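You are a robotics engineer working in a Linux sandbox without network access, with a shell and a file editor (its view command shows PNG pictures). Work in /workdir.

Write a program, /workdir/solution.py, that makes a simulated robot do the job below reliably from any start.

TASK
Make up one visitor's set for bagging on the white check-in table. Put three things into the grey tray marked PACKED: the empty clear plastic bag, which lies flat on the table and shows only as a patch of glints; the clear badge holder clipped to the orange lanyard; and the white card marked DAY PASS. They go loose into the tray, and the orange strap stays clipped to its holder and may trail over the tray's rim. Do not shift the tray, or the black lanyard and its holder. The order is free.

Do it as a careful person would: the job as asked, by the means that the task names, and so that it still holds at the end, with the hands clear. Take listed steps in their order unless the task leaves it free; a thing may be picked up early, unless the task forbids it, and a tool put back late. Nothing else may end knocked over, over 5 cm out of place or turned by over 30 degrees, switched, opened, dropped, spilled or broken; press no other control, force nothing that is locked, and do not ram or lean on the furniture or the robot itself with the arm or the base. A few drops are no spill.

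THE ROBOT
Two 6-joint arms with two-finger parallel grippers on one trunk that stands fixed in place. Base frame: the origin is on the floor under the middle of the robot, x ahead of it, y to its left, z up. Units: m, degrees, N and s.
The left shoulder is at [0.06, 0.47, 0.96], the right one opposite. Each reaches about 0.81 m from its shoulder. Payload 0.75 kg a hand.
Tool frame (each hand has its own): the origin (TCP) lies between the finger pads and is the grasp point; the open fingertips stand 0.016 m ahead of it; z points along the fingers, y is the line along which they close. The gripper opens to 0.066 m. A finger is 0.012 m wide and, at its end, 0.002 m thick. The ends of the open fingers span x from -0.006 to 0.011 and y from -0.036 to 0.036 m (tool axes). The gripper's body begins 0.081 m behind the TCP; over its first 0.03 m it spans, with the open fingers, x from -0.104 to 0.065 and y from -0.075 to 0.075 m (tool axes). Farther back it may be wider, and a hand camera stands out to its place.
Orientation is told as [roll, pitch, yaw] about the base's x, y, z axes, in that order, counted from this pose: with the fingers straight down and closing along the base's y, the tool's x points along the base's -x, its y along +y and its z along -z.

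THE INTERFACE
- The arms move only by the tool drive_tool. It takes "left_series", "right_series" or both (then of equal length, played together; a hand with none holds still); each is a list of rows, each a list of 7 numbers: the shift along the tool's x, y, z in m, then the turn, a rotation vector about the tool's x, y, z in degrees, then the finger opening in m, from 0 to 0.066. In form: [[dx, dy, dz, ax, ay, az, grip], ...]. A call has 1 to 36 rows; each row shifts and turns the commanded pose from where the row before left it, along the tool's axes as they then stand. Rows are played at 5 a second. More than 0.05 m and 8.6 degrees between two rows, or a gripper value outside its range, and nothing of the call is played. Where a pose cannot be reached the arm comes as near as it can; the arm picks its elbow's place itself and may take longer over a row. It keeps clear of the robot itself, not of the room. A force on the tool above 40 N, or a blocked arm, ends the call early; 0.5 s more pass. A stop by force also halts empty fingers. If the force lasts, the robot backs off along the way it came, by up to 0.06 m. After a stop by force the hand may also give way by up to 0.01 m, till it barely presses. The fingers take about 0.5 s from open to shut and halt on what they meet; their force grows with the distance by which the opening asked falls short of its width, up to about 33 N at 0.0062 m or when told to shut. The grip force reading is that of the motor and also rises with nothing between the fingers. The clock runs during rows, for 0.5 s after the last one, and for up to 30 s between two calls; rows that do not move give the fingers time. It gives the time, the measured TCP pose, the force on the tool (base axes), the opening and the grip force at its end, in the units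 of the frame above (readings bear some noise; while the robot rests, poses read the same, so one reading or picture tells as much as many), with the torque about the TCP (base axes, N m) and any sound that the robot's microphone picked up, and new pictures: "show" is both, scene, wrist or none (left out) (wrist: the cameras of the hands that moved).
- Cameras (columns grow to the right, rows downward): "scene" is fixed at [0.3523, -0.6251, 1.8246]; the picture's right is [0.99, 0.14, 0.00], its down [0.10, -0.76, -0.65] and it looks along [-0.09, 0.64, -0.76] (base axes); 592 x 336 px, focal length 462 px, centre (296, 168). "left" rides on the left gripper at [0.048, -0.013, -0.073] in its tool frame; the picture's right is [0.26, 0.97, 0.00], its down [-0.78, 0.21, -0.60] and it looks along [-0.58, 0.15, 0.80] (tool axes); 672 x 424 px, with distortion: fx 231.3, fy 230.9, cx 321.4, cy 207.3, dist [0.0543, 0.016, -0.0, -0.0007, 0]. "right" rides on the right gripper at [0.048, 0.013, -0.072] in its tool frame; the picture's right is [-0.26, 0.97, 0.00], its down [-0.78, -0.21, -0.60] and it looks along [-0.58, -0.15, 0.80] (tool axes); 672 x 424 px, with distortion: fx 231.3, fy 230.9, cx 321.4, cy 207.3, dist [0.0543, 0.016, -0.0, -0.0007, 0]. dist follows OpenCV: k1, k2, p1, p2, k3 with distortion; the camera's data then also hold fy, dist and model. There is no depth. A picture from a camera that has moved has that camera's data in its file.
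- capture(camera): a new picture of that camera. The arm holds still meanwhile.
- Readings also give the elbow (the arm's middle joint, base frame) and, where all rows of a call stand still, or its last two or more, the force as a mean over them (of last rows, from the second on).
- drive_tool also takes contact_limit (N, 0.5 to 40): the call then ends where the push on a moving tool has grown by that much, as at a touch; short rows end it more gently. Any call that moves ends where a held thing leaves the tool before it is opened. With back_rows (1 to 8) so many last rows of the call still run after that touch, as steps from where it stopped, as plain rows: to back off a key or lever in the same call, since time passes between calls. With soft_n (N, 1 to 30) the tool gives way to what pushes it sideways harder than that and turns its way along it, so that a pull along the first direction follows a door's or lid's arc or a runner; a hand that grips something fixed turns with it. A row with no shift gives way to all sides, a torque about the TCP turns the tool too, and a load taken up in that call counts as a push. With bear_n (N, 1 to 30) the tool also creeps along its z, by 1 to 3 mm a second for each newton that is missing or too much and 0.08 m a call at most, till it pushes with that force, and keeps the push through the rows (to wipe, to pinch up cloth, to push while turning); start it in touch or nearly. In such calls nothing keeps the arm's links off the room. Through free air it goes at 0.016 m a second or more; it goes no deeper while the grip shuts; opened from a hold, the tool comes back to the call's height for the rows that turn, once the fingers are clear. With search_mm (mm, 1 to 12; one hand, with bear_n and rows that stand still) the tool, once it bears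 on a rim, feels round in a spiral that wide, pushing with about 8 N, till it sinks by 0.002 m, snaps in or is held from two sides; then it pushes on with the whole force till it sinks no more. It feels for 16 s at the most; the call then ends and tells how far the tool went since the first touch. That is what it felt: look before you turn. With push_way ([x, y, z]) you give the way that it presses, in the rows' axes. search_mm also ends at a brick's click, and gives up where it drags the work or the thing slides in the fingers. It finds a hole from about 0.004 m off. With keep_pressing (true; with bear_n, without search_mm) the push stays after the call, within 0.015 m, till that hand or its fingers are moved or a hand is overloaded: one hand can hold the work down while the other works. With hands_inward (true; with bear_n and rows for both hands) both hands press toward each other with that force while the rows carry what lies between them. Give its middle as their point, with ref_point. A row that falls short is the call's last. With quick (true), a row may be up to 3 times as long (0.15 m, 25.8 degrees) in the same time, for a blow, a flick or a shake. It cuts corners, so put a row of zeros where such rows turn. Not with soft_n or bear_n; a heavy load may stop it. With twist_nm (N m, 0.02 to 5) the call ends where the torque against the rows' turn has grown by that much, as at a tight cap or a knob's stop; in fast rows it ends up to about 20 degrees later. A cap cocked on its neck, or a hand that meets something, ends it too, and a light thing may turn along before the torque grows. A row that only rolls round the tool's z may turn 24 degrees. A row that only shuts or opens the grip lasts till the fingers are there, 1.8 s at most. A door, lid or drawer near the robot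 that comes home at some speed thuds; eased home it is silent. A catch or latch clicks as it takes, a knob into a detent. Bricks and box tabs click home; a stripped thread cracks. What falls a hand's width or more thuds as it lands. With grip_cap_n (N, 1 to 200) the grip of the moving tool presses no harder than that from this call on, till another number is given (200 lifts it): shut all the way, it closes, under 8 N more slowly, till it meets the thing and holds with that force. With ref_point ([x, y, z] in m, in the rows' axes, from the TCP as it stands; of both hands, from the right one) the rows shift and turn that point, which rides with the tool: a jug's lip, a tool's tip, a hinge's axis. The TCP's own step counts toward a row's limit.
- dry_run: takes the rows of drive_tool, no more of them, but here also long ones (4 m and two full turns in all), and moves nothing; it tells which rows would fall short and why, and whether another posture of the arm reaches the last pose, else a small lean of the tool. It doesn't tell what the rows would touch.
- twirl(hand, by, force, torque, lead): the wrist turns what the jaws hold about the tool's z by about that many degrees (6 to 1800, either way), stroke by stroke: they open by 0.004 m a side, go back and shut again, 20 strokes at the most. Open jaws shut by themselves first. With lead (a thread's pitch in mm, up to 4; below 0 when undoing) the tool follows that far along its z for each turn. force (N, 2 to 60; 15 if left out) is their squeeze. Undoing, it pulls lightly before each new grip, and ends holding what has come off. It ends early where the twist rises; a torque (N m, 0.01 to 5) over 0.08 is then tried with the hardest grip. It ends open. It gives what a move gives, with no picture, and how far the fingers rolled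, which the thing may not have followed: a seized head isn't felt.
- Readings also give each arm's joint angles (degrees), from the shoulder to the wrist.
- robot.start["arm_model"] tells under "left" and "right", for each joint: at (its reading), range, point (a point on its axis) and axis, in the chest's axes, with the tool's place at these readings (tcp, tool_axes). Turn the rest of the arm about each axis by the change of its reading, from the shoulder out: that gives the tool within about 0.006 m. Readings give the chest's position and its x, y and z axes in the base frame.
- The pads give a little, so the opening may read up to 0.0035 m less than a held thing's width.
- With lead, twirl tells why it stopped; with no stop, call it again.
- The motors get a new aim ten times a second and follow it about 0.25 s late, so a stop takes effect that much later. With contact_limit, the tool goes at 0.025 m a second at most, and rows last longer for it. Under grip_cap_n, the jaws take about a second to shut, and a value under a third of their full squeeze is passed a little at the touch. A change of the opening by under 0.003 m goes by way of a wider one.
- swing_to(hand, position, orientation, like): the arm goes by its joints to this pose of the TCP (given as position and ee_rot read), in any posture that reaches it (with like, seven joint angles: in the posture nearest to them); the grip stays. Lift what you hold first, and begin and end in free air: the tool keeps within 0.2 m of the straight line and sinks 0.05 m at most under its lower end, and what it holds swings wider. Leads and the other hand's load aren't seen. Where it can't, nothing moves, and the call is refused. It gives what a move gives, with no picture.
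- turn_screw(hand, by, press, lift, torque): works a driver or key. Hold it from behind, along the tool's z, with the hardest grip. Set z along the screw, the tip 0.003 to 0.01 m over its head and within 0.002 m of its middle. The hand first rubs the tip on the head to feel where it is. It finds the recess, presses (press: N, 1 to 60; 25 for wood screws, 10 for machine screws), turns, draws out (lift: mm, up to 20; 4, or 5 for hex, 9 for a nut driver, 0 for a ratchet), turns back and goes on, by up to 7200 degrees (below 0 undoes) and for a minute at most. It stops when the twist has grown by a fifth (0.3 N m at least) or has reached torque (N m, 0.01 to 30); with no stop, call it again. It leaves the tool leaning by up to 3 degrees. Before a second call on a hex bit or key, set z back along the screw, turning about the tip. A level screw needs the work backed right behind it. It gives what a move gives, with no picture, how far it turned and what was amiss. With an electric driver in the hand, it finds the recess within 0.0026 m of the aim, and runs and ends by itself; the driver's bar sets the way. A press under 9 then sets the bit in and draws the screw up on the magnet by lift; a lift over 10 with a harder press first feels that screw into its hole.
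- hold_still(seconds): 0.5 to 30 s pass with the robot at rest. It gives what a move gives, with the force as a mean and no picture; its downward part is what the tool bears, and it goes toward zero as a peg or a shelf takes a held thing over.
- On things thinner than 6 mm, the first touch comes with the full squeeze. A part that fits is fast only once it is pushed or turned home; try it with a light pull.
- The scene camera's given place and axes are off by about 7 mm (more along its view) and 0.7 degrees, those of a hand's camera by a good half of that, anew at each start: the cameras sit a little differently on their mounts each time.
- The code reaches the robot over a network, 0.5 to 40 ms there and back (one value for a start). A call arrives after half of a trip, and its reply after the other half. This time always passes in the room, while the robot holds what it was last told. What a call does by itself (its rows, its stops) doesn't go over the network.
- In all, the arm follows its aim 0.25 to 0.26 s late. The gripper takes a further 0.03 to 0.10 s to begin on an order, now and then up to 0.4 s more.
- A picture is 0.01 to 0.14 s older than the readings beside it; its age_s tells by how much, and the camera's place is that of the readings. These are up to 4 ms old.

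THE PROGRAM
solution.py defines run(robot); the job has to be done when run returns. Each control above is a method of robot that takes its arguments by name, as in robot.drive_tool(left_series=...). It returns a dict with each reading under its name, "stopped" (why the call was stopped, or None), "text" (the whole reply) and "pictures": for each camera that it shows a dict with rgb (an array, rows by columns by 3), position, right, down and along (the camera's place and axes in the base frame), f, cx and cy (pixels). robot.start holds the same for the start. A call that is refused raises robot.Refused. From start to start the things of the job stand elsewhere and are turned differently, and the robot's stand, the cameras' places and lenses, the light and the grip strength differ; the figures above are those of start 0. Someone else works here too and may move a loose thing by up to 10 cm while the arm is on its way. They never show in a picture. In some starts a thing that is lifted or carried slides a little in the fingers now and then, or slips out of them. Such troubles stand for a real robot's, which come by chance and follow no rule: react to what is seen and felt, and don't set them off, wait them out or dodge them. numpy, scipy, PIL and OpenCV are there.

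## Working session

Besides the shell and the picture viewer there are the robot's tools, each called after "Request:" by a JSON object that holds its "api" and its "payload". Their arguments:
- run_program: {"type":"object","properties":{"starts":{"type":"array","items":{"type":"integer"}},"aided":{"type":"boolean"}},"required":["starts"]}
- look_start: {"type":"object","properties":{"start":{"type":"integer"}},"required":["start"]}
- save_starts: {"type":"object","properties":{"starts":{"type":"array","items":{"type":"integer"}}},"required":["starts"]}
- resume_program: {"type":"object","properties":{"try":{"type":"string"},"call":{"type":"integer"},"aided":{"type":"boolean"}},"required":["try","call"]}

Start 0 reads:
clock: 0.0
left_position: [0.2926, 0.2001, 1.1774]
left_ee_rot: [0.4, 0.2, 0.0]
left_ft_force: [0.9, -0.6, 0.7]
left_wrist_torque: [0.01, 0.0, -0.01]
left_width: 0.0659
left_grasp_force: 0.0
left_joint angles: [49.3, 4.8, 0.0, 60.9, -0.1, 114.8, 49.2]
left_elbow: [0.1149, 0.406, 1.254]
right_position: [0.3006, -0.4699, 1.1582]
right_ee_rot: [0.0, 0.4, 0.1]
right_ft_force: [-0.2, 0.1, 0.1]
right_wrist_torque: [0.02, -0.01, 0.02]
right_width: 0.0659
right_grasp_force: 0.2
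right_joint angles: [0.0, -19.2, 0.0, 90.8, 0.0, 108.9, -0.1]
right_elbow: [0.018, -0.4699, 1.2628]
chest position: [0.0002, -0.0, 0.9601]
chest axes: [[1.0, 0.0, 0.0], [0.0, 1.0, 0.0], [0.0, 0.0, 1.0]]
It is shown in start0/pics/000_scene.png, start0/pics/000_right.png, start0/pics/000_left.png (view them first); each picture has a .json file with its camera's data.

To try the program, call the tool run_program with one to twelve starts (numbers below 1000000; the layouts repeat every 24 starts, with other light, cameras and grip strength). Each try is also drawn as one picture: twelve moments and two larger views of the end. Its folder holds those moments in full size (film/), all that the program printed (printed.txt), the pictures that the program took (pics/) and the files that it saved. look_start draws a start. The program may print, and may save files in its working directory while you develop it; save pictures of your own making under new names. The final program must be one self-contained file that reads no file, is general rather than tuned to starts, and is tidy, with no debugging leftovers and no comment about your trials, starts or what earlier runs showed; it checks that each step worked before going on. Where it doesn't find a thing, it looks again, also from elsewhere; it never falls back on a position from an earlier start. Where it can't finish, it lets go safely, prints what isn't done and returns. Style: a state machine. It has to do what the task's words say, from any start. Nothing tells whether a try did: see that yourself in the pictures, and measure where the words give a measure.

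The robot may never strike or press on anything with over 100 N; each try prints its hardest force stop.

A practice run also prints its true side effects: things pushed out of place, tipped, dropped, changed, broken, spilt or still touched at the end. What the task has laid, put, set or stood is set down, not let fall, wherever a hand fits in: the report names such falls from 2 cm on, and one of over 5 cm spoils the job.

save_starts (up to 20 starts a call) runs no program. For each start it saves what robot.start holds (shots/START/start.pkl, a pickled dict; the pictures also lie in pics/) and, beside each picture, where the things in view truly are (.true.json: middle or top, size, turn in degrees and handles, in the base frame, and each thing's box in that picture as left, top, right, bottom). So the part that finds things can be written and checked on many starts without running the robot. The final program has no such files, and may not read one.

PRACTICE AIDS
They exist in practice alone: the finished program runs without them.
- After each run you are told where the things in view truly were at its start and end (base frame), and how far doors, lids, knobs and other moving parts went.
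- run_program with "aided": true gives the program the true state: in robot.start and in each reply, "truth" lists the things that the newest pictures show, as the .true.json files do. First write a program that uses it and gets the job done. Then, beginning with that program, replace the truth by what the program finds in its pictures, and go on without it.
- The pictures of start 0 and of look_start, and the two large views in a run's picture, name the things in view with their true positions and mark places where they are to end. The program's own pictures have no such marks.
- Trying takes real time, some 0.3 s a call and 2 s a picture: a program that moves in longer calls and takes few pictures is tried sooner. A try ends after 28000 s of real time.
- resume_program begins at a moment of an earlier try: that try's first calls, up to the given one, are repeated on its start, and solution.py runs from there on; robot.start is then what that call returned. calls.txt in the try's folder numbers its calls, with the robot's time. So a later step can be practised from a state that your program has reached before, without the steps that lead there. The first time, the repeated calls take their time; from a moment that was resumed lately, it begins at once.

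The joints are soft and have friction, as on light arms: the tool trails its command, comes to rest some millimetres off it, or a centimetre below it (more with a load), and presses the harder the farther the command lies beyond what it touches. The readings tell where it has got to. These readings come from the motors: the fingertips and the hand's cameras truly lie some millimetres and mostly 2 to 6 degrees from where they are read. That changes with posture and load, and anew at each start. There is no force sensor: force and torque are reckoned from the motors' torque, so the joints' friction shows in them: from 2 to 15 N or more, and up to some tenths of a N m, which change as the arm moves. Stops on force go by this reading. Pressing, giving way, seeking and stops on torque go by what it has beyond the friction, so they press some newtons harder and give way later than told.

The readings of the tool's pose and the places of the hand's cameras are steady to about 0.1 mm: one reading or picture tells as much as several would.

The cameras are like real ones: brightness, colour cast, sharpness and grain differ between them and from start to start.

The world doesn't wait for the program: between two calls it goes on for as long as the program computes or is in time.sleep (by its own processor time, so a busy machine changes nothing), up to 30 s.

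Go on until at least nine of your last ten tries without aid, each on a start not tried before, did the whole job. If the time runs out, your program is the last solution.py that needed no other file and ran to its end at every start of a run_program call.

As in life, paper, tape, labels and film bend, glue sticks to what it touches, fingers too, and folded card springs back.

```bash
cd /workdir; ls -laR . | head -50; cat start0/pics/*.json; nproc; free -g; python -V
```

```text
.:
total 16
drwxr-xr-x  4 agent agent 4096 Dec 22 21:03 .
drwxr-xr-x 22 root  root  4096 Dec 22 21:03 ..
drwxr-xr-x  2 agent agent 4096 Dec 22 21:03 pics
drwxr-xr-x  3 agent agent 4096 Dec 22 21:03 start0

./pics:
total 8
drwxr-xr-x 2 agent agent 4096 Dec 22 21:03 .
drwxr-xr-x 4 agent agent 4096 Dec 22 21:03 ..

./start0:
total 12
drwxr-xr-x 3 agent agent 4096 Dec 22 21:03 .
drwxr-xr-x 4 agent agent 4096 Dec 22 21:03 ..
drwxr-xr-x 2 agent agent 4096 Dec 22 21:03 pics

./start0/pics:
total 972
drwxr-xr-x 2 agent agent   4096 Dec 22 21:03 .
drwxr-xr-x 3 agent agent   4096 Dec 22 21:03 ..
-rw-r--r-- 1 agent agent    273 Jan  1  1970 000_left.json
-rw-r--r-- 1 agent agent 365030 Jan  1  1970 000_left.png
-rw-r--r-- 1 agent agent    276 Jan  1  1970 000_right.json
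-rw-r--r-- 1 agent agent 326578 Jan  1  1970 000_right.png
-rw-r--r-- 1 agent agent    196 Jan  1  1970 000_scene.json
-rw-r--r-- 1 agent agent 275980 Jan  1  1970 000_scene.png
{"position": [0.2455, 0.1863, 1.2501], "right": [-0.2556, 0.9667, 0.0077], "down": [0.7779, 0.2011, 0.5953], "along": [0.5739, 0.1582, -0.8035], "f": 231.3, "cx": 321.4, "cy": 207.3, "fy": 230.9, "dist": [0.0543, 0.016, -0.0, -0.0007, 0], "model": "radial", "age_s": 0.037}{"position": [0.2519, -0.4566, 1.2313], "right": [0.2553, 0.9668, -0.0014], "down": [0.7797, -0.2049, 0.5916], "along": [0.5718, -0.1521, -0.8061], "f": 231.3, "cx": 321.4, "cy": 207.3, "fy": 230.9, "dist": [0.0543, 0.016, -0.0, -0.0007, 0], "model": "radial", "age_s": 0.028}{"position": [0.3523, -0.6251, 1.8246], "right": [0.9907, 0.136, 0.0], "down": [0.1039, -0.7569, -0.6453], "along": [-0.0878, 0.6393, -0.764], "f": 461.6, "cx": 296.0, "cy": 168.0, "age_s": 0.028}2
               total        used        free      shared  buff/cache   available
Mem:               3           0           3           0           0           3
Swap:              0           0           0
Python 3.13.15
```

View /workdir/start0/pics/000_scene.png

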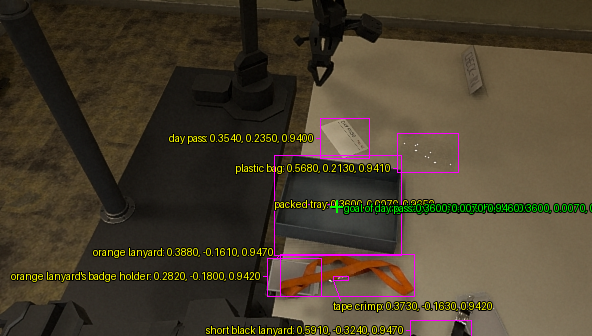

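View /workdir/start0/pics/000_right.png

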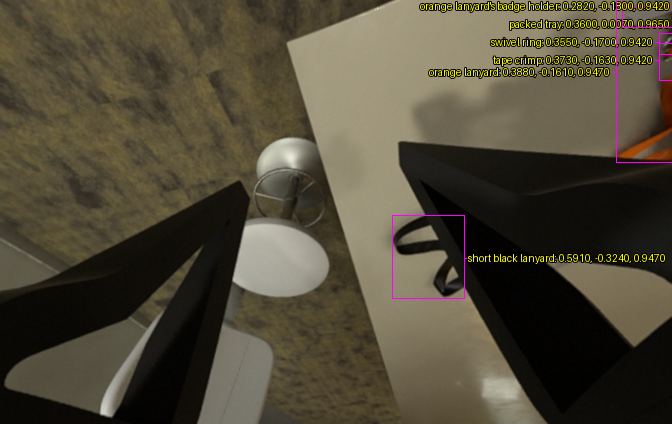

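View /workdir/start0/pics/000_left.png

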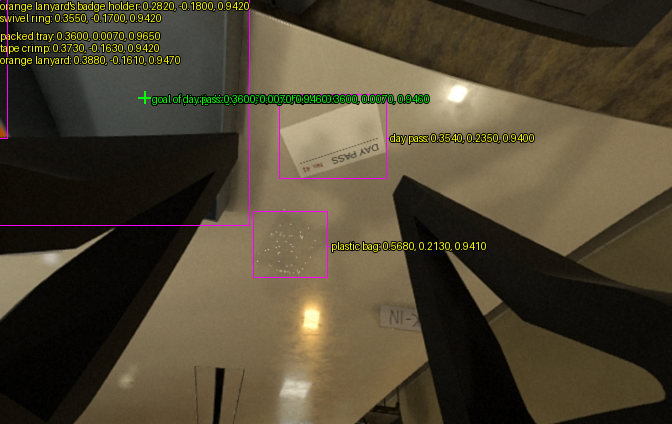

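Request:
{"api": "save_starts", "payload": {"starts": [0,1,2,3,4,5,6,7,8,9,10,11,12,13,14,15,16,17,18,19]}}

```text
shots/0: start.pkl, pics/000_scene.true.json, pics/000_right.true.json, pics/000_left.true.json
shots/1: start.pkl, pics/000_scene.true.json, pics/000_right.true.json, pics/000_left.true.json
shots/2: start.pkl, pics/000_scene.true.json, pics/000_right.true.json, pics/000_left.true.json
shots/3: start.pkl, pics/000_scene.true.json, pics/000_right.true.json, pics/000_left.true.json
shots/4: start.pkl, pics/000_scene.true.json, pics/000_right.true.json, pics/000_left.true.json
shots/5: start.pkl, pics/000_scene.true.json, pics/000_right.true.json, pics/000_left.true.json
shots/6: start.pkl, pics/000_scene.true.json, pics/000_right.true.json, pics/000_left.true.json
shots/7: start.pkl, pics/000_scene.true.json, pics/000_right.true.json, pics/000_left.true.json
shots/8: start.pkl, pics/000_scene.true.json, pics/000_right.true.json, pics/000_left.true.json
shots/9: start.pkl, pics/000_scene.true.json, pics/000_right.true.json, pics/000_left.true.json
shots/10: start.pkl, pics/000_scene.true.json, pics/000_right.true.json, pics/000_left.true.json
shots/11: start.pkl, pics/000_scene.true.json, pics/000_right.true.json, pics/000_left.true.json
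shots/12: start.pkl, pics/000_scene.true.json, pics/000_right.true.json, pics/000_left.true.json
shots/13: start.pkl, pics/000_scene.true.json, pics/000_right.true.json, pics/000_left.true.json
shots/14: start.pkl, pics/000_scene.true.json, pics/000_right.true.json, pics/000_left.true.json
shots/15: start.pkl, pics/000_scene.true.json, pics/000_right.true.json, pics/000_left.true.json
shots/16: start.pkl, pics/000_scene.true.json, pics/000_right.true.json, pics/000_left.true.json
shots/17: start.pkl, pics/000_scene.true.json, pics/000_right.true.json, pics/000_left.true.json
shots/18: start.pkl, pics/000_scene.true.json, pics/000_right.true.json, pics/000_left.true.json
shots/19: start.pkl, pics/000_scene.true.json, pics/000_right.true.json, pics/000_left.true.json
```

```bash
cd /workdir; ls shots/0 shots/0/pics; cat shots/0/pics/000_scene.true.json; echo; python -c "
import pickle
d=pickle.load(open('shots/0/start.pkl','rb'))
for k,v in d.items():
    if k=='pictures':
        for c,p in v.items(): print(c,{a:(b.shape if a=='rgb' else b) for a,b in p.items()})
    else: print(k,v)
"; pip list 2>/dev/null
```

```text
shots/0:
pics
start.pkl

shots/0/pics:
000_left.json
000_left.png
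000_left.true.json
000_right.json
000_right.png
000_right.true.json
000_scene.json
000_scene.png
000_scene.true.json
{"time_s": 0.0, "things": [{"name": "plastic bag", "centre": [0.568, 0.213, 0.941], "corners": [[0.652, 0.244, 0.941], [0.509, 0.279, 0.94], [0.485, 0.182, 0.941], [0.628, 0.147, 0.943]], "top_z": 0.943, "own_corners": [[0.628, 0.147, 0.943], [0.652, 0.244, 0.941], [0.509, 0.279, 0.94], [0.485, 0.182, 0.941]], "lies_open": 1.0, "box": [397, 133, 458, 172]}, {"name": "packed tray", "centre": [0.36, 0.007, 0.965], "size": [0.2, 0.26, 0.05], "yaw": 87.0, "tilt": 0, "foot_top_z": [0.94, 0.99], "box": [274, 155, 401, 255]}, {"name": "orange lanyard's badge holder", "centre": [0.282, -0.18, 0.942], "size": [0.104, 0.072, 0.003], "yaw": 180.0, "tilt": 0, "foot_top_z": [0.94, 0.943], "box": [267, 258, 321, 296]}, {"name": "day pass", "centre": [0.354, 0.235, 0.94], "size": [0.127, 0.076, 0.0], "yaw": -56.0, "tilt": 0, "foot_top_z": [0.94, 0.94], "box": [320, 118, 369, 158]}, {"name": "swivel ring", "centre": [0.355, -0.17, 0.942], "moves": "turns", "axis": [0.93, 0.36, -0.01], "pivot": [0.346, -0.173, 0.942], "now": 0.0, "shut_open": [0.0, 360.0]}, {"name": "tape crimp", "centre": [0.373, -0.163, 0.942], "moves": "turns", "axis": [-0.36, 0.93, 0.0], "pivot": [0.361, -0.167, 0.942], "now": -0.6, "shut_open": [-170.0, 170.0], "box": [333, 276, 348, 280]}, {"name": "orange lanyard", "centre": [0.388, -0.161, 0.947], "corners": [[0.524, -0.179, 0.947], [0.495, -0.134, 0.949], [0.257, -0.199, 0.949], [0.261, -0.223, 0.95]], "top_z": 0.959, "own_corners": [[0.391, -0.166, 0.941], [0.391, -0.166, 0.943], [0.384, -0.148, 0.943], [0.384, -0.148, 0.941]], "lies_open": 0.75, "box": [280, 254, 414, 296]}, {"name": "short black lanyard", "centre": [0.591, -0.324, 0.947], "corners":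 [[0.701, -0.353, 0.943], [0.603, -0.23, 0.944], [0.499, -0.286, 0.946], [0.548, -0.423, 0.941]], "top_z": 0.964, "own_corners": [[0.603, -0.23, 0.944], [0.621, -0.238, 0.946], [0.603, -0.23, 0.946], [0.621, -0.238, 0.944]], "lies_open": 0.8, "box": [410, 320, 471, 336]}]}
stopped None
text clock: 0.0
left_position: [0.2926, 0.2001, 1.1774]
left_ee_rot: [0.4, 0.2, 0.0]
left_ft_force: [0.9, -0.6, 0.7]
left_wrist_torque: [0.01, 0.0, -0.01]
left_width: 0.0659
left_grasp_force: 0.0
left_joint angles: [49.3, 4.8, 0.0, 60.9, -0.1, 114.8, 49.2]
left_elbow: [0.1149, 0.406, 1.254]
right_position: [0.3006, -0.4699, 1.1582]
right_ee_rot: [0.0, 0.4, 0.1]
right_ft_force: [-0.2, 0.1, 0.1]
right_wrist_torque: [0.02, -0.01, 0.02]
right_width: 0.0659
right_grasp_force: 0.2
right_joint angles: [0.0, -19.2, 0.0, 90.8, 0.0, 108.9, -0.1]
right_elbow: [0.018, -0.4699, 1.2628]
chest position: [0.0002, -0.0, 0.9601]
chest axes: [[1.0, 0.0, 0.0], [0.0, 1.0, 0.0], [0.0, 0.0, 1.0]]
clock 0.0
left_position [0.2926, 0.2001, 1.1774]
left_ee_rot [0.4, 0.2, 0.0]
left_ft_force [0.9, -0.6, 0.7]
left_wrist_torque [0.01, 0.0, -0.01]
left_width 0.0659
left_grasp_force 0.0
left_joint angles [49.3, 4.8, 0.0, 60.9, -0.1, 114.8, 49.2]
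left_elbow [0.1149, 0.406, 1.254]
right_position [0.3006, -0.4699, 1.1582]
right_ee_rot [0.0, 0.4, 0.1]
right_ft_force [-0.2, 0.1, 0.1]
right_wrist_torque [0.02, -0.01, 0.02]
right_width 0.0659
right_grasp_force 0.2
right_joint angles [0.0, -19.2, 0.0, 90.8, 0.0, 108.9, -0.1]
right_elbow [0.018, -0.4699, 1.2628]
chest position [0.0002, -0.0, 0.9601]
chest axes [[1.0, 0.0, 0.0], [0.0, 1.0, 0.0], [0.0, 0.0, 1.0]]
scene {'position': array([ 0.3523, -0.6251,  1.8246]), 'right': array([0.9907, 0.136 , 0.    ]), 'down': array([ 0.1039, -0.7569, -0.6453]), 'along': array([-0.0878,  0.6393, -0.764 ]), 'f': 461.6, 'cx': 296.0, 'cy': 168.0, 'age_s': 0.028, 'rgb': (336, 592, 3)}
right {'position': array([ 0.2519, -0.4566,  1.2313]), 'right': array([ 0.2553,  0.9668, -0.0014]), 'down': array([ 0.7797, -0.2049,  0.5916]), 'along': array([ 0.5718, -0.1521, -0.8061]), 'f': 231.3, 'cx': 321.4, 'cy': 207.3, 'fy': 230.9, 'dist': array([ 0.0543,  0.016 , -0.    , -0.0007,  0.    ]), 'model': 'radial', 'age_s': 0.028, 'rgb': (424, 672, 3)}
left {'position': array([0.2455, 0.1863, 1.2501]), 'right': array([-0.2556,  0.9667,  0.0077]), 'down': array([0.7779, 0.2011, 0.5953]), 'along': array([ 0.5739,  0.1582, -0.8035]), 'f': 231.3, 'cx': 321.4, 'cy': 207.3, 'fy': 230.9, 'dist': array([ 0.0543,  0.016 , -0.    , -0.0007,  0.    ]), 'model': 'radial', 'age_s': 0.037, 'rgb': (424, 672, 3)}
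arm_model {'left': {'at': [49.26, 4.83, 0.0, 60.89, -0.05, 114.77, 49.21], 'range': [[-175.0, 175.0], [-104.0, 70.0], [0.0, 0.0], [2.0, 178.0], [-175.0, 175.0], [-105.0, 126.0], [-175.0, 175.0]], 'point': [[0.06, 0.47, -0.048], [0.06, 0.47, 0.0], [0.06, 0.47, 0.0], [0.1152, 0.4059, 0.2939], [0.2342, 0.2678, 0.3761], [0.2937, 0.1987, 0.4173], [0.2932, 0.1994, 0.3125]], 'axis': [[0.0, 0.0, -1.0], [0.7577, 0.6527, 0.0], [0.0, 0.0, 0.0], [0.7577, 0.6527, 0.0], [-0.5949, 0.6907, -0.4111], [0.7574, 0.6529, 0.0008], [0.005, -0.007, 1.0]], 'slides': [False, False, False, False, False, False, False], 'tcp': [0.2928, 0.2001, 0.2175], 'tool_axes': [[-1.0, -0.0003, 0.0042], [-0.0003, 1.0, 0.007], [-0.0042, 0.007, -1.0]]}, 'right': {'at': [0.02, -19.21, 0.0, 90.76, 0.03, 108.9, -0.09], 'range': [[-175.0, 175.0], [-104.0, 70.0], [0.0, 0.0], [2.0, 178.0], [-175.0, 175.0], [-105.0, 126.0], [-175.0, 175.0]], 'point': [[0.06, -0.47, -0.0481], [0.06, -0.47, 0.0], [0.06, -0.47, 0.0], [0.0175, -0.47, 0.3029], [0.2073, -0.4699, 0.3662], [0.3021, -0.4699, 0.3978], [0.3013, -0.4699, 0.2931]], 'axis': [[0.0, 0.0, 1.0], [-0.0004, 1.0, 0.0], [0.0, 0.0, 0.0], [-0.0004, 1.0, 0.0], [0.9486, 0.0004, 0.3165], [-0.0005, 1.0, 0.0004], [-0.008, 0.0004, -1.0]], 'slides': [False, False, False, False, False, False, False], 'tcp': [0.3006, -0.4698, 0.1981], 'tool_axes': [[-1.0, -0.0013, 0.0072], [-0.0013, 1.0, 0.0004], [-0.0072, 0.0004, -1.0]]}}
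```

Request:
{"api": "save_starts", "payload": {"starts": [20,21,22,23,24,25,26,27,28,29,30,31,32,33,34,35,36,37,38,39]}}

```text
shots/20: start.pkl, pics/000_scene.true.json, pics/000_right.true.json, pics/000_left.true.json
shots/21: start.pkl, pics/000_scene.true.json, pics/000_right.true.json, pics/000_left.true.json
shots/22: start.pkl, pics/000_scene.true.json, pics/000_right.true.json, pics/000_left.true.json
shots/23: start.pkl, pics/000_scene.true.json, pics/000_right.true.json, pics/000_left.true.json
shots/24: start.pkl, pics/000_scene.true.json, pics/000_right.true.json, pics/000_left.true.json
shots/25: start.pkl, pics/000_scene.true.json, pics/000_right.true.json, pics/000_left.true.json
shots/26: start.pkl, pics/000_scene.true.json, pics/000_right.true.json, pics/000_left.true.json
shots/27: start.pkl, pics/000_scene.true.json, pics/000_right.true.json, pics/000_left.true.json
shots/28: start.pkl, pics/000_scene.true.json, pics/000_right.true.json, pics/000_left.true.json
shots/29: start.pkl, pics/000_scene.true.json, pics/000_right.true.json, pics/000_left.true.json
shots/30: start.pkl, pics/000_scene.true.json, pics/000_right.true.json, pics/000_left.true.json
shots/31: start.pkl, pics/000_scene.true.json, pics/000_right.true.json, pics/000_left.true.json
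shots/32: start.pkl, pics/000_scene.true.json, pics/000_right.true.json, pics/000_left.true.json
shots/33: start.pkl, pics/000_scene.true.json, pics/000_right.true.json, pics/000_left.true.json
shots/34: start.pkl, pics/000_scene.true.json, pics/000_right.true.json, pics/000_left.true.json
shots/35: start.pkl, pics/000_scene.true.json, pics/000_right.true.json, pics/000_left.true.json
shots/36: start.pkl, pics/000_scene.true.json, pics/000_right.true.json, pics/000_left.true.json
shots/37: start.pkl, pics/000_scene.true.json, pics/000_right.true.json, pics/000_left.true.json
shots/38: start.pkl, pics/000_scene.true.json, pics/000_right.true.json, pics/000_left.true.json
shots/39: start.pkl, pics/000_scene.true.json, pics/000_right.true.json, pics/000_left.true.json
```

```bash
cd /workdir; mkdir -p dev v; cat > dev/mont.py <<'E'
import pickle,sys,numpy as np,cv2
from PIL import Image
def mont(ims,cols):
    h=max(i.shape[0] for i in ims);w=max(i.shape[1] for i in ims)
    rows=(len(ims)+cols-1)//cols
    out=np.zeros((rows*h,cols*w,3),np.uint8)
    for k,i in enumerate(ims):
        if i.ndim==2:i=np.dstack([i]*3)
        out[k//cols*h:k//cols*h+i.shape[0],k%cols*w:k%cols*w+i.shape[1]]=i
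    return out
if __name__=='__main__':
  for g in range(4):
    ims=[]
    for s in range(g*6,g*6+6):
        d=pickle.load(open(f'shots/{s}/start.pkl','rb'))
        im=cv2.resize(d['pictures']['scene']['rgb'],None,fx=1.4,fy=1.4,interpolation=cv2.INTER_CUBIC)
        cv2.putText(im,str(s),(5,25),0,1,(255,255,0),2);ims.append(im)
    Image.fromarray(mont(ims,2)).save(f'v/m{g}.png')
E
python dev/mont.py
python - <<'E'
import json,pickle,numpy as np
for s in range(40):
    d=pickle.load(open(f'/workdir/shots/{s}/start.pkl','rb'))
    th={}
    for c in ['scene','left','right']:
        for t in json.load(open(f'/workdir/shots/{s}/pics/000_{c}.true.json'))['things']: th.setdefault(t['name'],t)
    print(s,d['left_position'],d['right_position'],d['pictures']['scene']['position'],d['pictures']['scene']['f'],d['chest position'])
    if s>25: continue
    for n,t in th.items():
        if n in('swivel ring','tape crimp'):continue
        ex=''
        if n=='plastic bag':
            c=np.array(t['own_corners']);ex=np.round([np.linalg.norm(c[1]-c[0]),np.linalg.norm(c[2]-c[1]),np.degrees(np.arctan2(*(c[2]-c[1])[1::-1])),t['top_z']],3)
        print('   ',n[:24],t['centre'],t.get('size',''),t.get('yaw',''),ex)
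E
```

```text
0 [0.2926, 0.2001, 1.1774] [0.3006, -0.4699, 1.1582] [ 0.3523 -0.6251  1.8246] 461.6 [0.0002, -0.0, 0.9601]
    plastic bag [0.568, 0.213, 0.941]   [1.00000e-01 1.47000e-01 1.66247e+02 9.43000e-01]
    packed tray [0.36, 0.007, 0.965] [0.2, 0.26, 0.05] 87.0 
    orange lanyard's badge h [0.282, -0.18, 0.942] [0.104, 0.072, 0.003] 180.0 
    day pass [0.354, 0.235, 0.94] [0.127, 0.076, 0.0] -56.0 
    orange lanyard [0.388, -0.161, 0.947]   
    short black lanyard [0.591, -0.324, 0.947]   
1 [0.3093, 0.2826, 1.1777] [0.3002, -0.4702, 1.1586] [1.3861 0.2682 1.8385] 461.6 [-0.0, -0.0, 0.9601]
    plastic bag [0.618, 0.263, 0.941]   [1.00000e-01 1.47000e-01 1.66247e+02 9.43000e-01]
    packed tray [0.424, 0.135, 0.965] [0.2, 0.26, 0.05] 176.0 
    orange lanyard's badge h [0.332, -0.13, 0.942] [0.104, 0.072, 0.003] 180.0 
    day pass [0.466, 0.361, 0.94] [0.127, 0.076, 0.0] 97.0 
    orange lanyard [0.438, -0.111, 0.947]   
    short black lanyard [0.641, -0.274, 0.947]   
2 [0.2791, 0.2182, 1.177] [0.3005, -0.4704, 1.1579] [ 0.6724 -0.7474  1.5688] 461.6 [0.0, 0.0001, 0.96]
    plastic bag [0.568, 0.213, 0.941]   [1.00000e-01 1.47000e-01 1.66247e+02 9.43000e-01]
    packed tray [0.41, 0.04, 0.965] [0.2, 0.26, 0.05] -90.0 
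    orange lanyard's badge h [0.282, -0.18, 0.942] [0.104, 0.072, 0.003] 180.0 
    day pass [0.349, 0.377, 0.94] [0.127, 0.076, 0.0] 82.0 
    orange lanyard [0.388, -0.161, 0.947]   
    short black lanyard [0.591, -0.324, 0.947]   
3 [0.2907, 0.2033, 1.1771] [0.3005, -0.4702, 1.1582] [0.8058 0.6768 1.6803] 396.0 [0.0, -0.0001, 0.9599]
    plastic bag [0.668, 0.263, 0.941]   [1.00000e-01 1.47000e-01 1.66247e+02 9.43000e-01]
    packed tray [0.467, 0.07, 0.965] [0.2, 0.26, 0.05] 84.0 
    orange lanyard's badge h [0.382, -0.13, 0.942] [0.104, 0.072, 0.003] 180.0 
    day pass [0.453, 0.421, 0.94] [0.127, 0.076, 0.0] -26.0 
    orange lanyard [0.488, -0.111, 0.947]   
4 [0.2913, 0.3008, 1.1781] [0.3004, -0.4701, 1.1587] [ 1.0516 -0.0532  1.714 ] 461.6 [0.0001, 0.0001, 0.96]
    plastic bag [0.568, 0.213, 0.941]   [1.00000e-01 1.47000e-01 1.66247e+02 9.43000e-01]
    packed tray [0.344, 0.075, 0.965] [0.2, 0.26, 0.05] -91.0 
    orange lanyard's badge h [0.282, -0.18, 0.942] [0.104, 0.072, 0.003] 180.0 
    day pass [0.31, 0.392, 0.94] [0.127, 0.076, 0.0] -70.0 
    orange lanyard [0.388, -0.161, 0.947]   
    short black lanyard [0.591, -0.324, 0.947]   
5 [0.2969, 0.1935, 1.1767] [0.3003, -0.4701, 1.158] [-0.2826  0.3617  1.5823] 461.6 [0.0001, -0.0001, 0.9598]
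    plastic bag [0.618, 0.213, 0.941]   [1.00000e-01 1.47000e-01 1.66247e+02 9.43000e-01]
    packed tray [0.424, 0.041, 0.965] [0.2, 0.26, 0.05] -176.0 
    orange lanyard's badge h [0.332, -0.18, 0.942] [0.104, 0.072, 0.003] 180.0 
    day pass [0.445, 0.29, 0.94] [0.127, 0.076, 0.0] 173.0 
    orange lanyard [0.438, -0.161, 0.947]   
    short black lanyard [0.641, -0.324, 0.947]   
6 [0.2925, 0.2005, 1.1765] [0.3003, -0.47, 1.158] [0.8016 0.3412 1.8553] 347.2 [-0.0001, 0.0001, 0.96]
    plastic bag [0.668, 0.263, 0.941]   [1.00000e-01 1.47000e-01 1.66247e+02 9.43000e-01]
    packed tray [0.45, 0.082, 0.965] [0.2, 0.26, 0.05] -6.0 
    orange lanyard's badge h [0.382, -0.13, 0.942] [0.104, 0.072, 0.003] 180.0 
    day pass [0.432, 0.321, 0.94] [0.127, 0.076, 0.0] -83.0 
    orange lanyard [0.488, -0.111, 0.947]   
7 [0.2689, 0.2312, 1.1775] [0.3004, -0.4699, 1.1582] [ 1.1998 -0.561   1.8576] 461.6 [-0.0, 0.0001, 0.96]
    plastic bag [0.568, 0.263, 0.941]   [1.00000e-01 1.47000e-01 1.66247e+02 9.43000e-01]
    packed tray [0.41, 0.09, 0.965] [0.2, 0.26, 0.05] -90.0 
    orange lanyard's badge h [0.282, -0.13, 0.942] [0.104, 0.072, 0.003] 180.0 
    day pass [0.41, 0.268, 0.94] [0.127, 0.076, 0.0] 149.0 
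    short black lanyard [0.591, -0.274, 0.947]   
    orange lanyard [0.388, -0.111, 0.947]   
8 [0.3021, 0.1858, 1.1765] [0.3004, -0.47, 1.1584] [0.7148 0.5071 1.6816] 351.3 [-0.0003, -0.0, 0.9601]
    plastic bag [0.618, 0.213, 0.941]   [1.00000e-01 1.47000e-01 1.66247e+02 9.43000e-01]
    packed tray [0.391, 0.012, 0.965] [0.2, 0.26, 0.05] -173.0 
    orange lanyard's badge h [0.332, -0.18, 0.942] [0.104, 0.072, 0.003] 180.0 
    day pass [0.408, 0.256, 0.94] [0.127, 0.076, 0.0] 89.0 
    orange lanyard [0.438, -0.161, 0.947]   
    short black lanyard [0.641, -0.324, 0.947]   
9 [0.2776, 0.2199, 1.1771] [0.3007, -0.4702, 1.1581] [ 1.5424 -0.0503  1.7828] 461.6 [-0.0001, -0.0, 0.96]
    plastic bag [0.668, 0.263, 0.941]   [1.00000e-01 1.47000e-01 1.66247e+02 9.43000e-01]
    packed tray [0.51, 0.09, 0.965] [0.2, 0.26, 0.05] -90.0 
    orange lanyard's badge h [0.382, -0.13, 0.942] [0.104, 0.072, 0.003] 180.0 
    day pass [0.413, 0.42, 0.94] [0.127, 0.076, 0.0] -123.0 
10 [0.2621, 0.124, 1.1764] [0.3005, -0.47, 1.158] [ 0.8589 -0.1694  1.8143] 443.2 [-0.0, 0.0001, 0.9601]
    plastic bag [0.568, 0.163, 0.941]   [1.00000e-01 1.47000e-01 1.66247e+02 9.43000e-01]
    packed tray [0.35, -0.001, 0.965] [0.2, 0.26, 0.05] -171.0 
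    orange lanyard's badge h [0.282, -0.23, 0.942] [0.104, 0.072, 0.003] 180.0 
    day pass [0.327, 0.27, 0.94] [0.127, 0.076, 0.0] -143.0 
    orange lanyard [0.388, -0.211, 0.947]   
    short black lanyard [0.591, -0.374, 0.947]   
11 [0.3073, 0.285, 1.2047] [0.3005, -0.4696, 1.1585] [ 0.8616 -0.7029  2.0731] 461.6 [-0.0, -0.0001, 0.96]
    plastic bag [0.568, 0.263, 0.941]   [1.00000e-01 1.47000e-01 1.66247e+02 9.43000e-01]
    packed tray [0.41, 0.09, 0.965] [0.2, 0.26, 0.05] -90.0 
    orange lanyard's badge h [0.282, -0.13, 0.942] [0.104, 0.072, 0.003] 180.0 
    day pass [0.42, 0.28, 0.94] [0.127, 0.076, 0.0] 1.0 
    short black lanyard [0.591, -0.274, 0.947]   
    orange lanyard [0.388, -0.111, 0.947]   
12 [0.2797, 0.2181, 1.1775] [0.3007, -0.4703, 1.1582] [ 0.8745 -0.3022  1.8269] 461.6 [0.0002, -0.0, 0.96]
    plastic bag [0.618, 0.213, 0.941]   [1.00000e-01 1.47000e-01 1.66247e+02 9.43000e-01]
    packed tray [0.46, 0.04, 0.965] [0.2, 0.26, 0.05] -90.0 
    orange lanyard's badge h [0.332, -0.18, 0.942] [0.104, 0.072, 0.003] 180.0 
    day pass [0.393, 0.314, 0.94] [0.127, 0.076, 0.0] -38.0 
    orange lanyard [0.438, -0.161, 0.947]   
    short black lanyard [0.641, -0.324, 0.947]   
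13 [0.2877, 0.2079, 1.1771] [0.3004, -0.4699, 1.1584] [ 1.0465 -0.4313  1.557 ] 461.6 [-0.0002, -0.0001, 0.9602]
    plastic bag [0.618, 0.213, 0.941]   [1.00000e-01 1.47000e-01 1.66247e+02 9.43000e-01]
    packed tray [0.425, 0.007, 0.965] [0.2, 0.26, 0.05] -75.0 
    orange lanyard's badge h [0.332, -0.18, 0.942] [0.104, 0.072, 0.003] 180.0 
    day pass [0.391, 0.283, 0.94] [0.127, 0.076, 0.0] -140.0 
    orange lanyard [0.438, -0.161, 0.947]   
    short black lanyard [0.641, -0.324, 0.947]   
14 [0.2867, 0.2085, 1.1775] [0.3004, -0.47, 1.158] [1.035  0.0762 1.6892] 444.0 [0.0003, 0.0001, 0.9599]
    plastic bag [0.568, 0.163, 0.941]   [1.00000e-01 1.47000e-01 1.66247e+02 9.43000e-01]
    packed tray [0.395, -0.015, 0.965] [0.2, 0.26, 0.05] 89.0 
    orange lanyard's badge h [0.282, -0.23, 0.942] [0.104, 0.072, 0.003] 180.0 
    day pass [0.348, 0.355, 0.94] [0.127, 0.076, 0.0] -74.0 
    orange lanyard [0.388, -0.211, 0.947]   
    short black lanyard [0.591, -0.374, 0.947]   
15 [0.2608, 0.1284, 1.1765] [0.3006, -0.4701, 1.1584] [0.554  0.4897 1.8156] 368.9 [0.0001, -0.0001, 0.9599]
    plastic bag [0.568, 0.163, 0.941]   [1.00000e-01 1.47000e-01 1.66247e+02 9.43000e-01]
    packed tray [0.41, -0.01, 0.965] [0.2, 0.26, 0.05] -90.0 
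    orange lanyard's badge h [0.282, -0.23, 0.942] [0.104, 0.072, 0.003] 180.0 
    day pass [0.314, 0.301, 0.94] [0.127, 0.076, 0.0] -116.0 
    orange lanyard [0.388, -0.211, 0.947]   
    short black lanyard [0.591, -0.374, 0.947]   
16 [0.2931, 0.1997, 1.1775] [0.3005, -0.4701, 1.1584] [ 0.9031 -0.579   1.6259] 461.6 [0.0, 0.0002, 0.9599]
    plastic bag [0.618, 0.213, 0.941]   [1.00000e-01 1.47000e-01 1.66247e+02 9.43000e-01]
    packed tray [0.502, 0.032, 0.965] [0.2, 0.26, 0.05] -88.0 
    orange lanyard's badge h [0.332, -0.18, 0.942] [0.104, 0.072, 0.003] 180.0 
    day pass [0.444, 0.357, 0.94] [0.127, 0.076, 0.0] -177.0 
    orange lanyard [0.438, -0.161, 0.947]   
    short black lanyard [0.641, -0.324, 0.947]   
17 [0.2742, 0.2245, 1.1776] [0.3006, -0.4704, 1.1583] [ 1.437  -0.1284  1.7678] 461.6 [0.0002, 0.0001, 0.96]
    plastic bag [0.618, 0.213, 0.941]   [1.00000e-01 1.47000e-01 1.66247e+02 9.43000e-01]
    packed tray [0.46, 0.04, 0.965] [0.2, 0.26, 0.05] -90.0 
    orange lanyard's badge h [0.332, -0.18, 0.942] [0.104, 0.072, 0.003] 180.0 
    day pass [0.432, 0.347, 0.94] [0.127, 0.076, 0.0] 6.0 
    orange lanyard [0.438, -0.161, 0.947]   
    short black lanyard [0.641, -0.324, 0.947]   
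18 [0.3053, 0.1798, 1.1774] [0.3002, -0.4698, 1.1581] [ 0.6841 -0.6183  1.7233] 461.6 [0.0001, 0.0001, 0.9599]
    plastic bag [0.568, 0.163, 0.941]   [1.00000e-01 1.47000e-01 1.66247e+02 9.43000e-01]
    packed tray [0.379, -0.027, 0.965] [0.2, 0.26, 0.05] -88.0 
    orange lanyard's badge h [0.282, -0.23, 0.942] [0.104, 0.072, 0.003] 180.0 
    day pass [0.358, 0.319, 0.94] [0.127, 0.076, 0.0] 60.0 
    orange lanyard [0.388, -0.211, 0.947]   
    short black lanyard [0.591, -0.374, 0.947]   
19 [0.3042, 0.1831, 1.177] [0.3006, -0.4703, 1.1585] [ 0.9377 -0.2736  1.7842] 461.6 [-0.0001, -0.0001, 0.9599]
    plastic bag [0.618, 0.213, 0.941]   [1.00000e-01 1.47000e-01 1.66247e+02 9.43000e-01]
    packed tray [0.527, 0.026, 0.965] [0.2, 0.26, 0.05] -92.0 
    orange lanyard's badge h [0.332, -0.18, 0.942] [0.104, 0.072, 0.003] 180.0 
    day pass [0.441, 0.281, 0.94] [0.127, 0.076, 0.0] 17.0 
    orange lanyard [0.438, -0.161, 0.947]   
    short black lanyard [0.641, -0.324, 0.947]   
20 [0.2629, 0.1222, 1.1763] [0.3005, -0.4695, 1.1582] [0.5837 0.5667 1.7143] 369.4 [-0.0001, 0.0001, 0.96]
    plastic bag [0.568, 0.163, 0.941]   [1.00000e-01 1.47000e-01 1.66247e+02 9.43000e-01]
    packed tray [0.37, -0.007, 0.965] [0.2, 0.26, 0.05] -1.0 
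    orange lanyard's badge h [0.282, -0.23, 0.942] [0.104, 0.072, 0.003] 180.0 
    day pass [0.386, 0.287, 0.94] [0.127, 0.076, 0.0] 51.0 
    orange lanyard [0.388, -0.211, 0.947]   
    short black lanyard [0.591, -0.374, 0.947]   
21 [0.2641, 0.1219, 1.1767] [0.273, -0.0991, 1.1762] [0.6243 0.5047 1.7886] 380.2 [-0.0001, -0.0001, 0.9598]
    plastic bag [0.568, 0.163, 0.941]   [1.00000e-01 1.47000e-01 1.66247e+02 9.43000e-01]
    packed tray [0.446, -0.031, 0.965] [0.2, 0.26, 0.05] 103.0 
    orange lanyard's badge h [0.282, -0.23, 0.942] [0.104, 0.072, 0.003] 180.0 
    day pass [0.361, 0.298, 0.94] [0.127, 0.076, 0.0] -161.0 
    orange lanyard [0.388, -0.211, 0.947]   
22 [0.2972, 0.1931, 1.1771] [0.3004, -0.4704, 1.1585] [ 0.7946 -0.648   1.6088] 461.6 [0.0001, 0.0, 0.96]
    plastic bag [0.568, 0.213, 0.941]   [1.00000e-01 1.47000e-01 1.66247e+02 9.43000e-01]
    packed tray [0.41, 0.04, 0.965] [0.2, 0.26, 0.05] -90.0 
    orange lanyard's badge h [0.282, -0.18, 0.942] [0.104, 0.072, 0.003] 180.0 
    day pass [0.314, 0.225, 0.94] [0.127, 0.076, 0.0] -82.0 
    orange lanyard [0.388, -0.161, 0.947]   
    short black lanyard [0.591, -0.324, 0.947]   
23 [0.2819, 0.2146, 1.177] [0.3008, -0.47, 1.1587] [ 0.7843 -0.595   1.7268] 461.6 [-0.0001, -0.0, 0.96]
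    plastic bag [0.618, 0.263, 0.941]   [1.00000e-01 1.47000e-01 1.66247e+02 9.43000e-01]
    packed tray [0.42, 0.038, 0.965] [0.2, 0.26, 0.05] -89.0 
    orange lanyard's badge h [0.331, -0.131, 0.942] [0.104, 0.072, 0.003] 178.0 
    day pass [0.374, 0.369, 0.94] [0.127, 0.076, 0.0] -75.0 
    orange lanyard [0.437, -0.112, 0.947]   
    short black lanyard [0.641, -0.274, 0.947]   
24 [0.2576, 0.1354, 1.1771] [0.3006, -0.4698, 1.158] [0.7228 0.4194 1.7233] 347.5 [0.0002, 0.0001, 0.9598]
    plastic bag [0.568, 0.213, 0.941]   [1.00000e-01 1.47000e-01 1.66247e+02 9.43000e-01]
    packed tray [0.36, 0.007, 0.965] [0.2, 0.26, 0.05] 87.0 
    orange lanyard's badge h [0.282, -0.18, 0.942] [0.104, 0.072, 0.003] 180.0 
    day pass [0.354, 0.235, 0.94] [0.127, 0.076, 0.0] -56.0 
    orange lanyard [0.388, -0.161, 0.947]   
    short black lanyard [0.591, -0.324, 0.947]   
25 [0.3033, 0.2887, 1.1779] [0.3002, -0.4701, 1.1587] [ 0.3866 -0.7387  1.7261] 461.6 [-0.0001, 0.0001, 0.9601]
    plastic bag [0.618, 0.263, 0.941]   [1.00000e-01 1.47000e-01 1.66247e+02 9.43000e-01]
    packed tray [0.424, 0.135, 0.965] [0.2, 0.26, 0.05] 176.0 
    orange lanyard's badge h [0.332, -0.13, 0.942] [0.104, 0.072, 0.003] 180.0 
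    day pass [0.466, 0.361, 0.94] [0.127, 0.076, 0.0] 97.0 
    orange lanyard [0.438, -0.111, 0.947]   
    short black lanyard [0.641, -0.274, 0.947]   
26 [0.2726, 0.2258, 1.1769] [0.3003, -0.4704, 1.158] [ 0.8508 -0.3431  1.8147] 461.6 [-0.0, -0.0001, 0.9601]
27 [0.3036, 0.2884, 1.1777] [0.3006, -0.4703, 1.158] [ 0.7143 -0.7651  1.5969] 461.6 [-0.0001, 0.0003, 0.9601]
28 [0.2849, 0.2112, 1.1777] [0.3003, -0.4699, 1.1584] [ 0.9636 -0.363   1.7111] 461.6 [-0.0001, 0.0, 0.96]
29 [0.3059, 0.1799, 1.1763] [0.3001, -0.4697, 1.158] [0.835  0.4389 1.6767] 359.0 [-0.0, 0.0001, 0.96]
30 [0.2701, 0.2294, 1.1773] [0.3002, -0.47, 1.1582] [0.844  0.5783 1.6338] 367.6 [0.0001, 0.0001, 0.96]
31 [0.2946, 0.1977, 1.1768] [0.3006, -0.47, 1.1584] [-0.3299  0.3767  1.6032] 461.6 [0.0001, 0.0, 0.9601]
32 [0.2972, 0.1937, 1.1768] [0.3003, -0.4702, 1.1584] [1.0087 0.299  1.5796] 369.0 [0.0, 0.0, 0.9601]
33 [0.2798, 0.2177, 1.1768] [0.3008, -0.4702, 1.1581] [1.0205 0.2417 1.8344] 413.7 [-0.0001, -0.0, 0.9598]
34 [0.3022, 0.1854, 1.1772] [0.3006, -0.4703, 1.1582] [ 0.8529 -0.1112  1.8254] 426.3 [-0.0001, -0.0001, 0.9601]
35 [0.3092, 0.2833, 1.2045] [0.3005, -0.4695, 1.1583] [0.7023 0.4789 1.7355] 347.8 [-0.0001, 0.0001, 0.96]
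36 [0.2963, 0.1953, 1.1771] [0.3005, -0.4702, 1.1583] [0.9216 0.2957 1.7521] 375.1 [-0.0001, 0.0, 0.96]
37 [0.2921, 0.2015, 1.1774] [0.3005, -0.4698, 1.1587] [ 0.7316 -0.5041  1.8103] 461.6 [-0.0002, 0.0, 0.9599]
38 [0.2883, 0.2065, 1.1774] [0.3004, -0.4701, 1.1581] [0.6933 0.6697 1.61  ] 403.3 [0.0001, -0.0, 0.96]
39 [0.2597, 0.1303, 1.1759] [0.3005, -0.4704, 1.1582] [0.6192 0.3673 1.8709] 364.6 [0.0001, 0.0001, 0.96]
```

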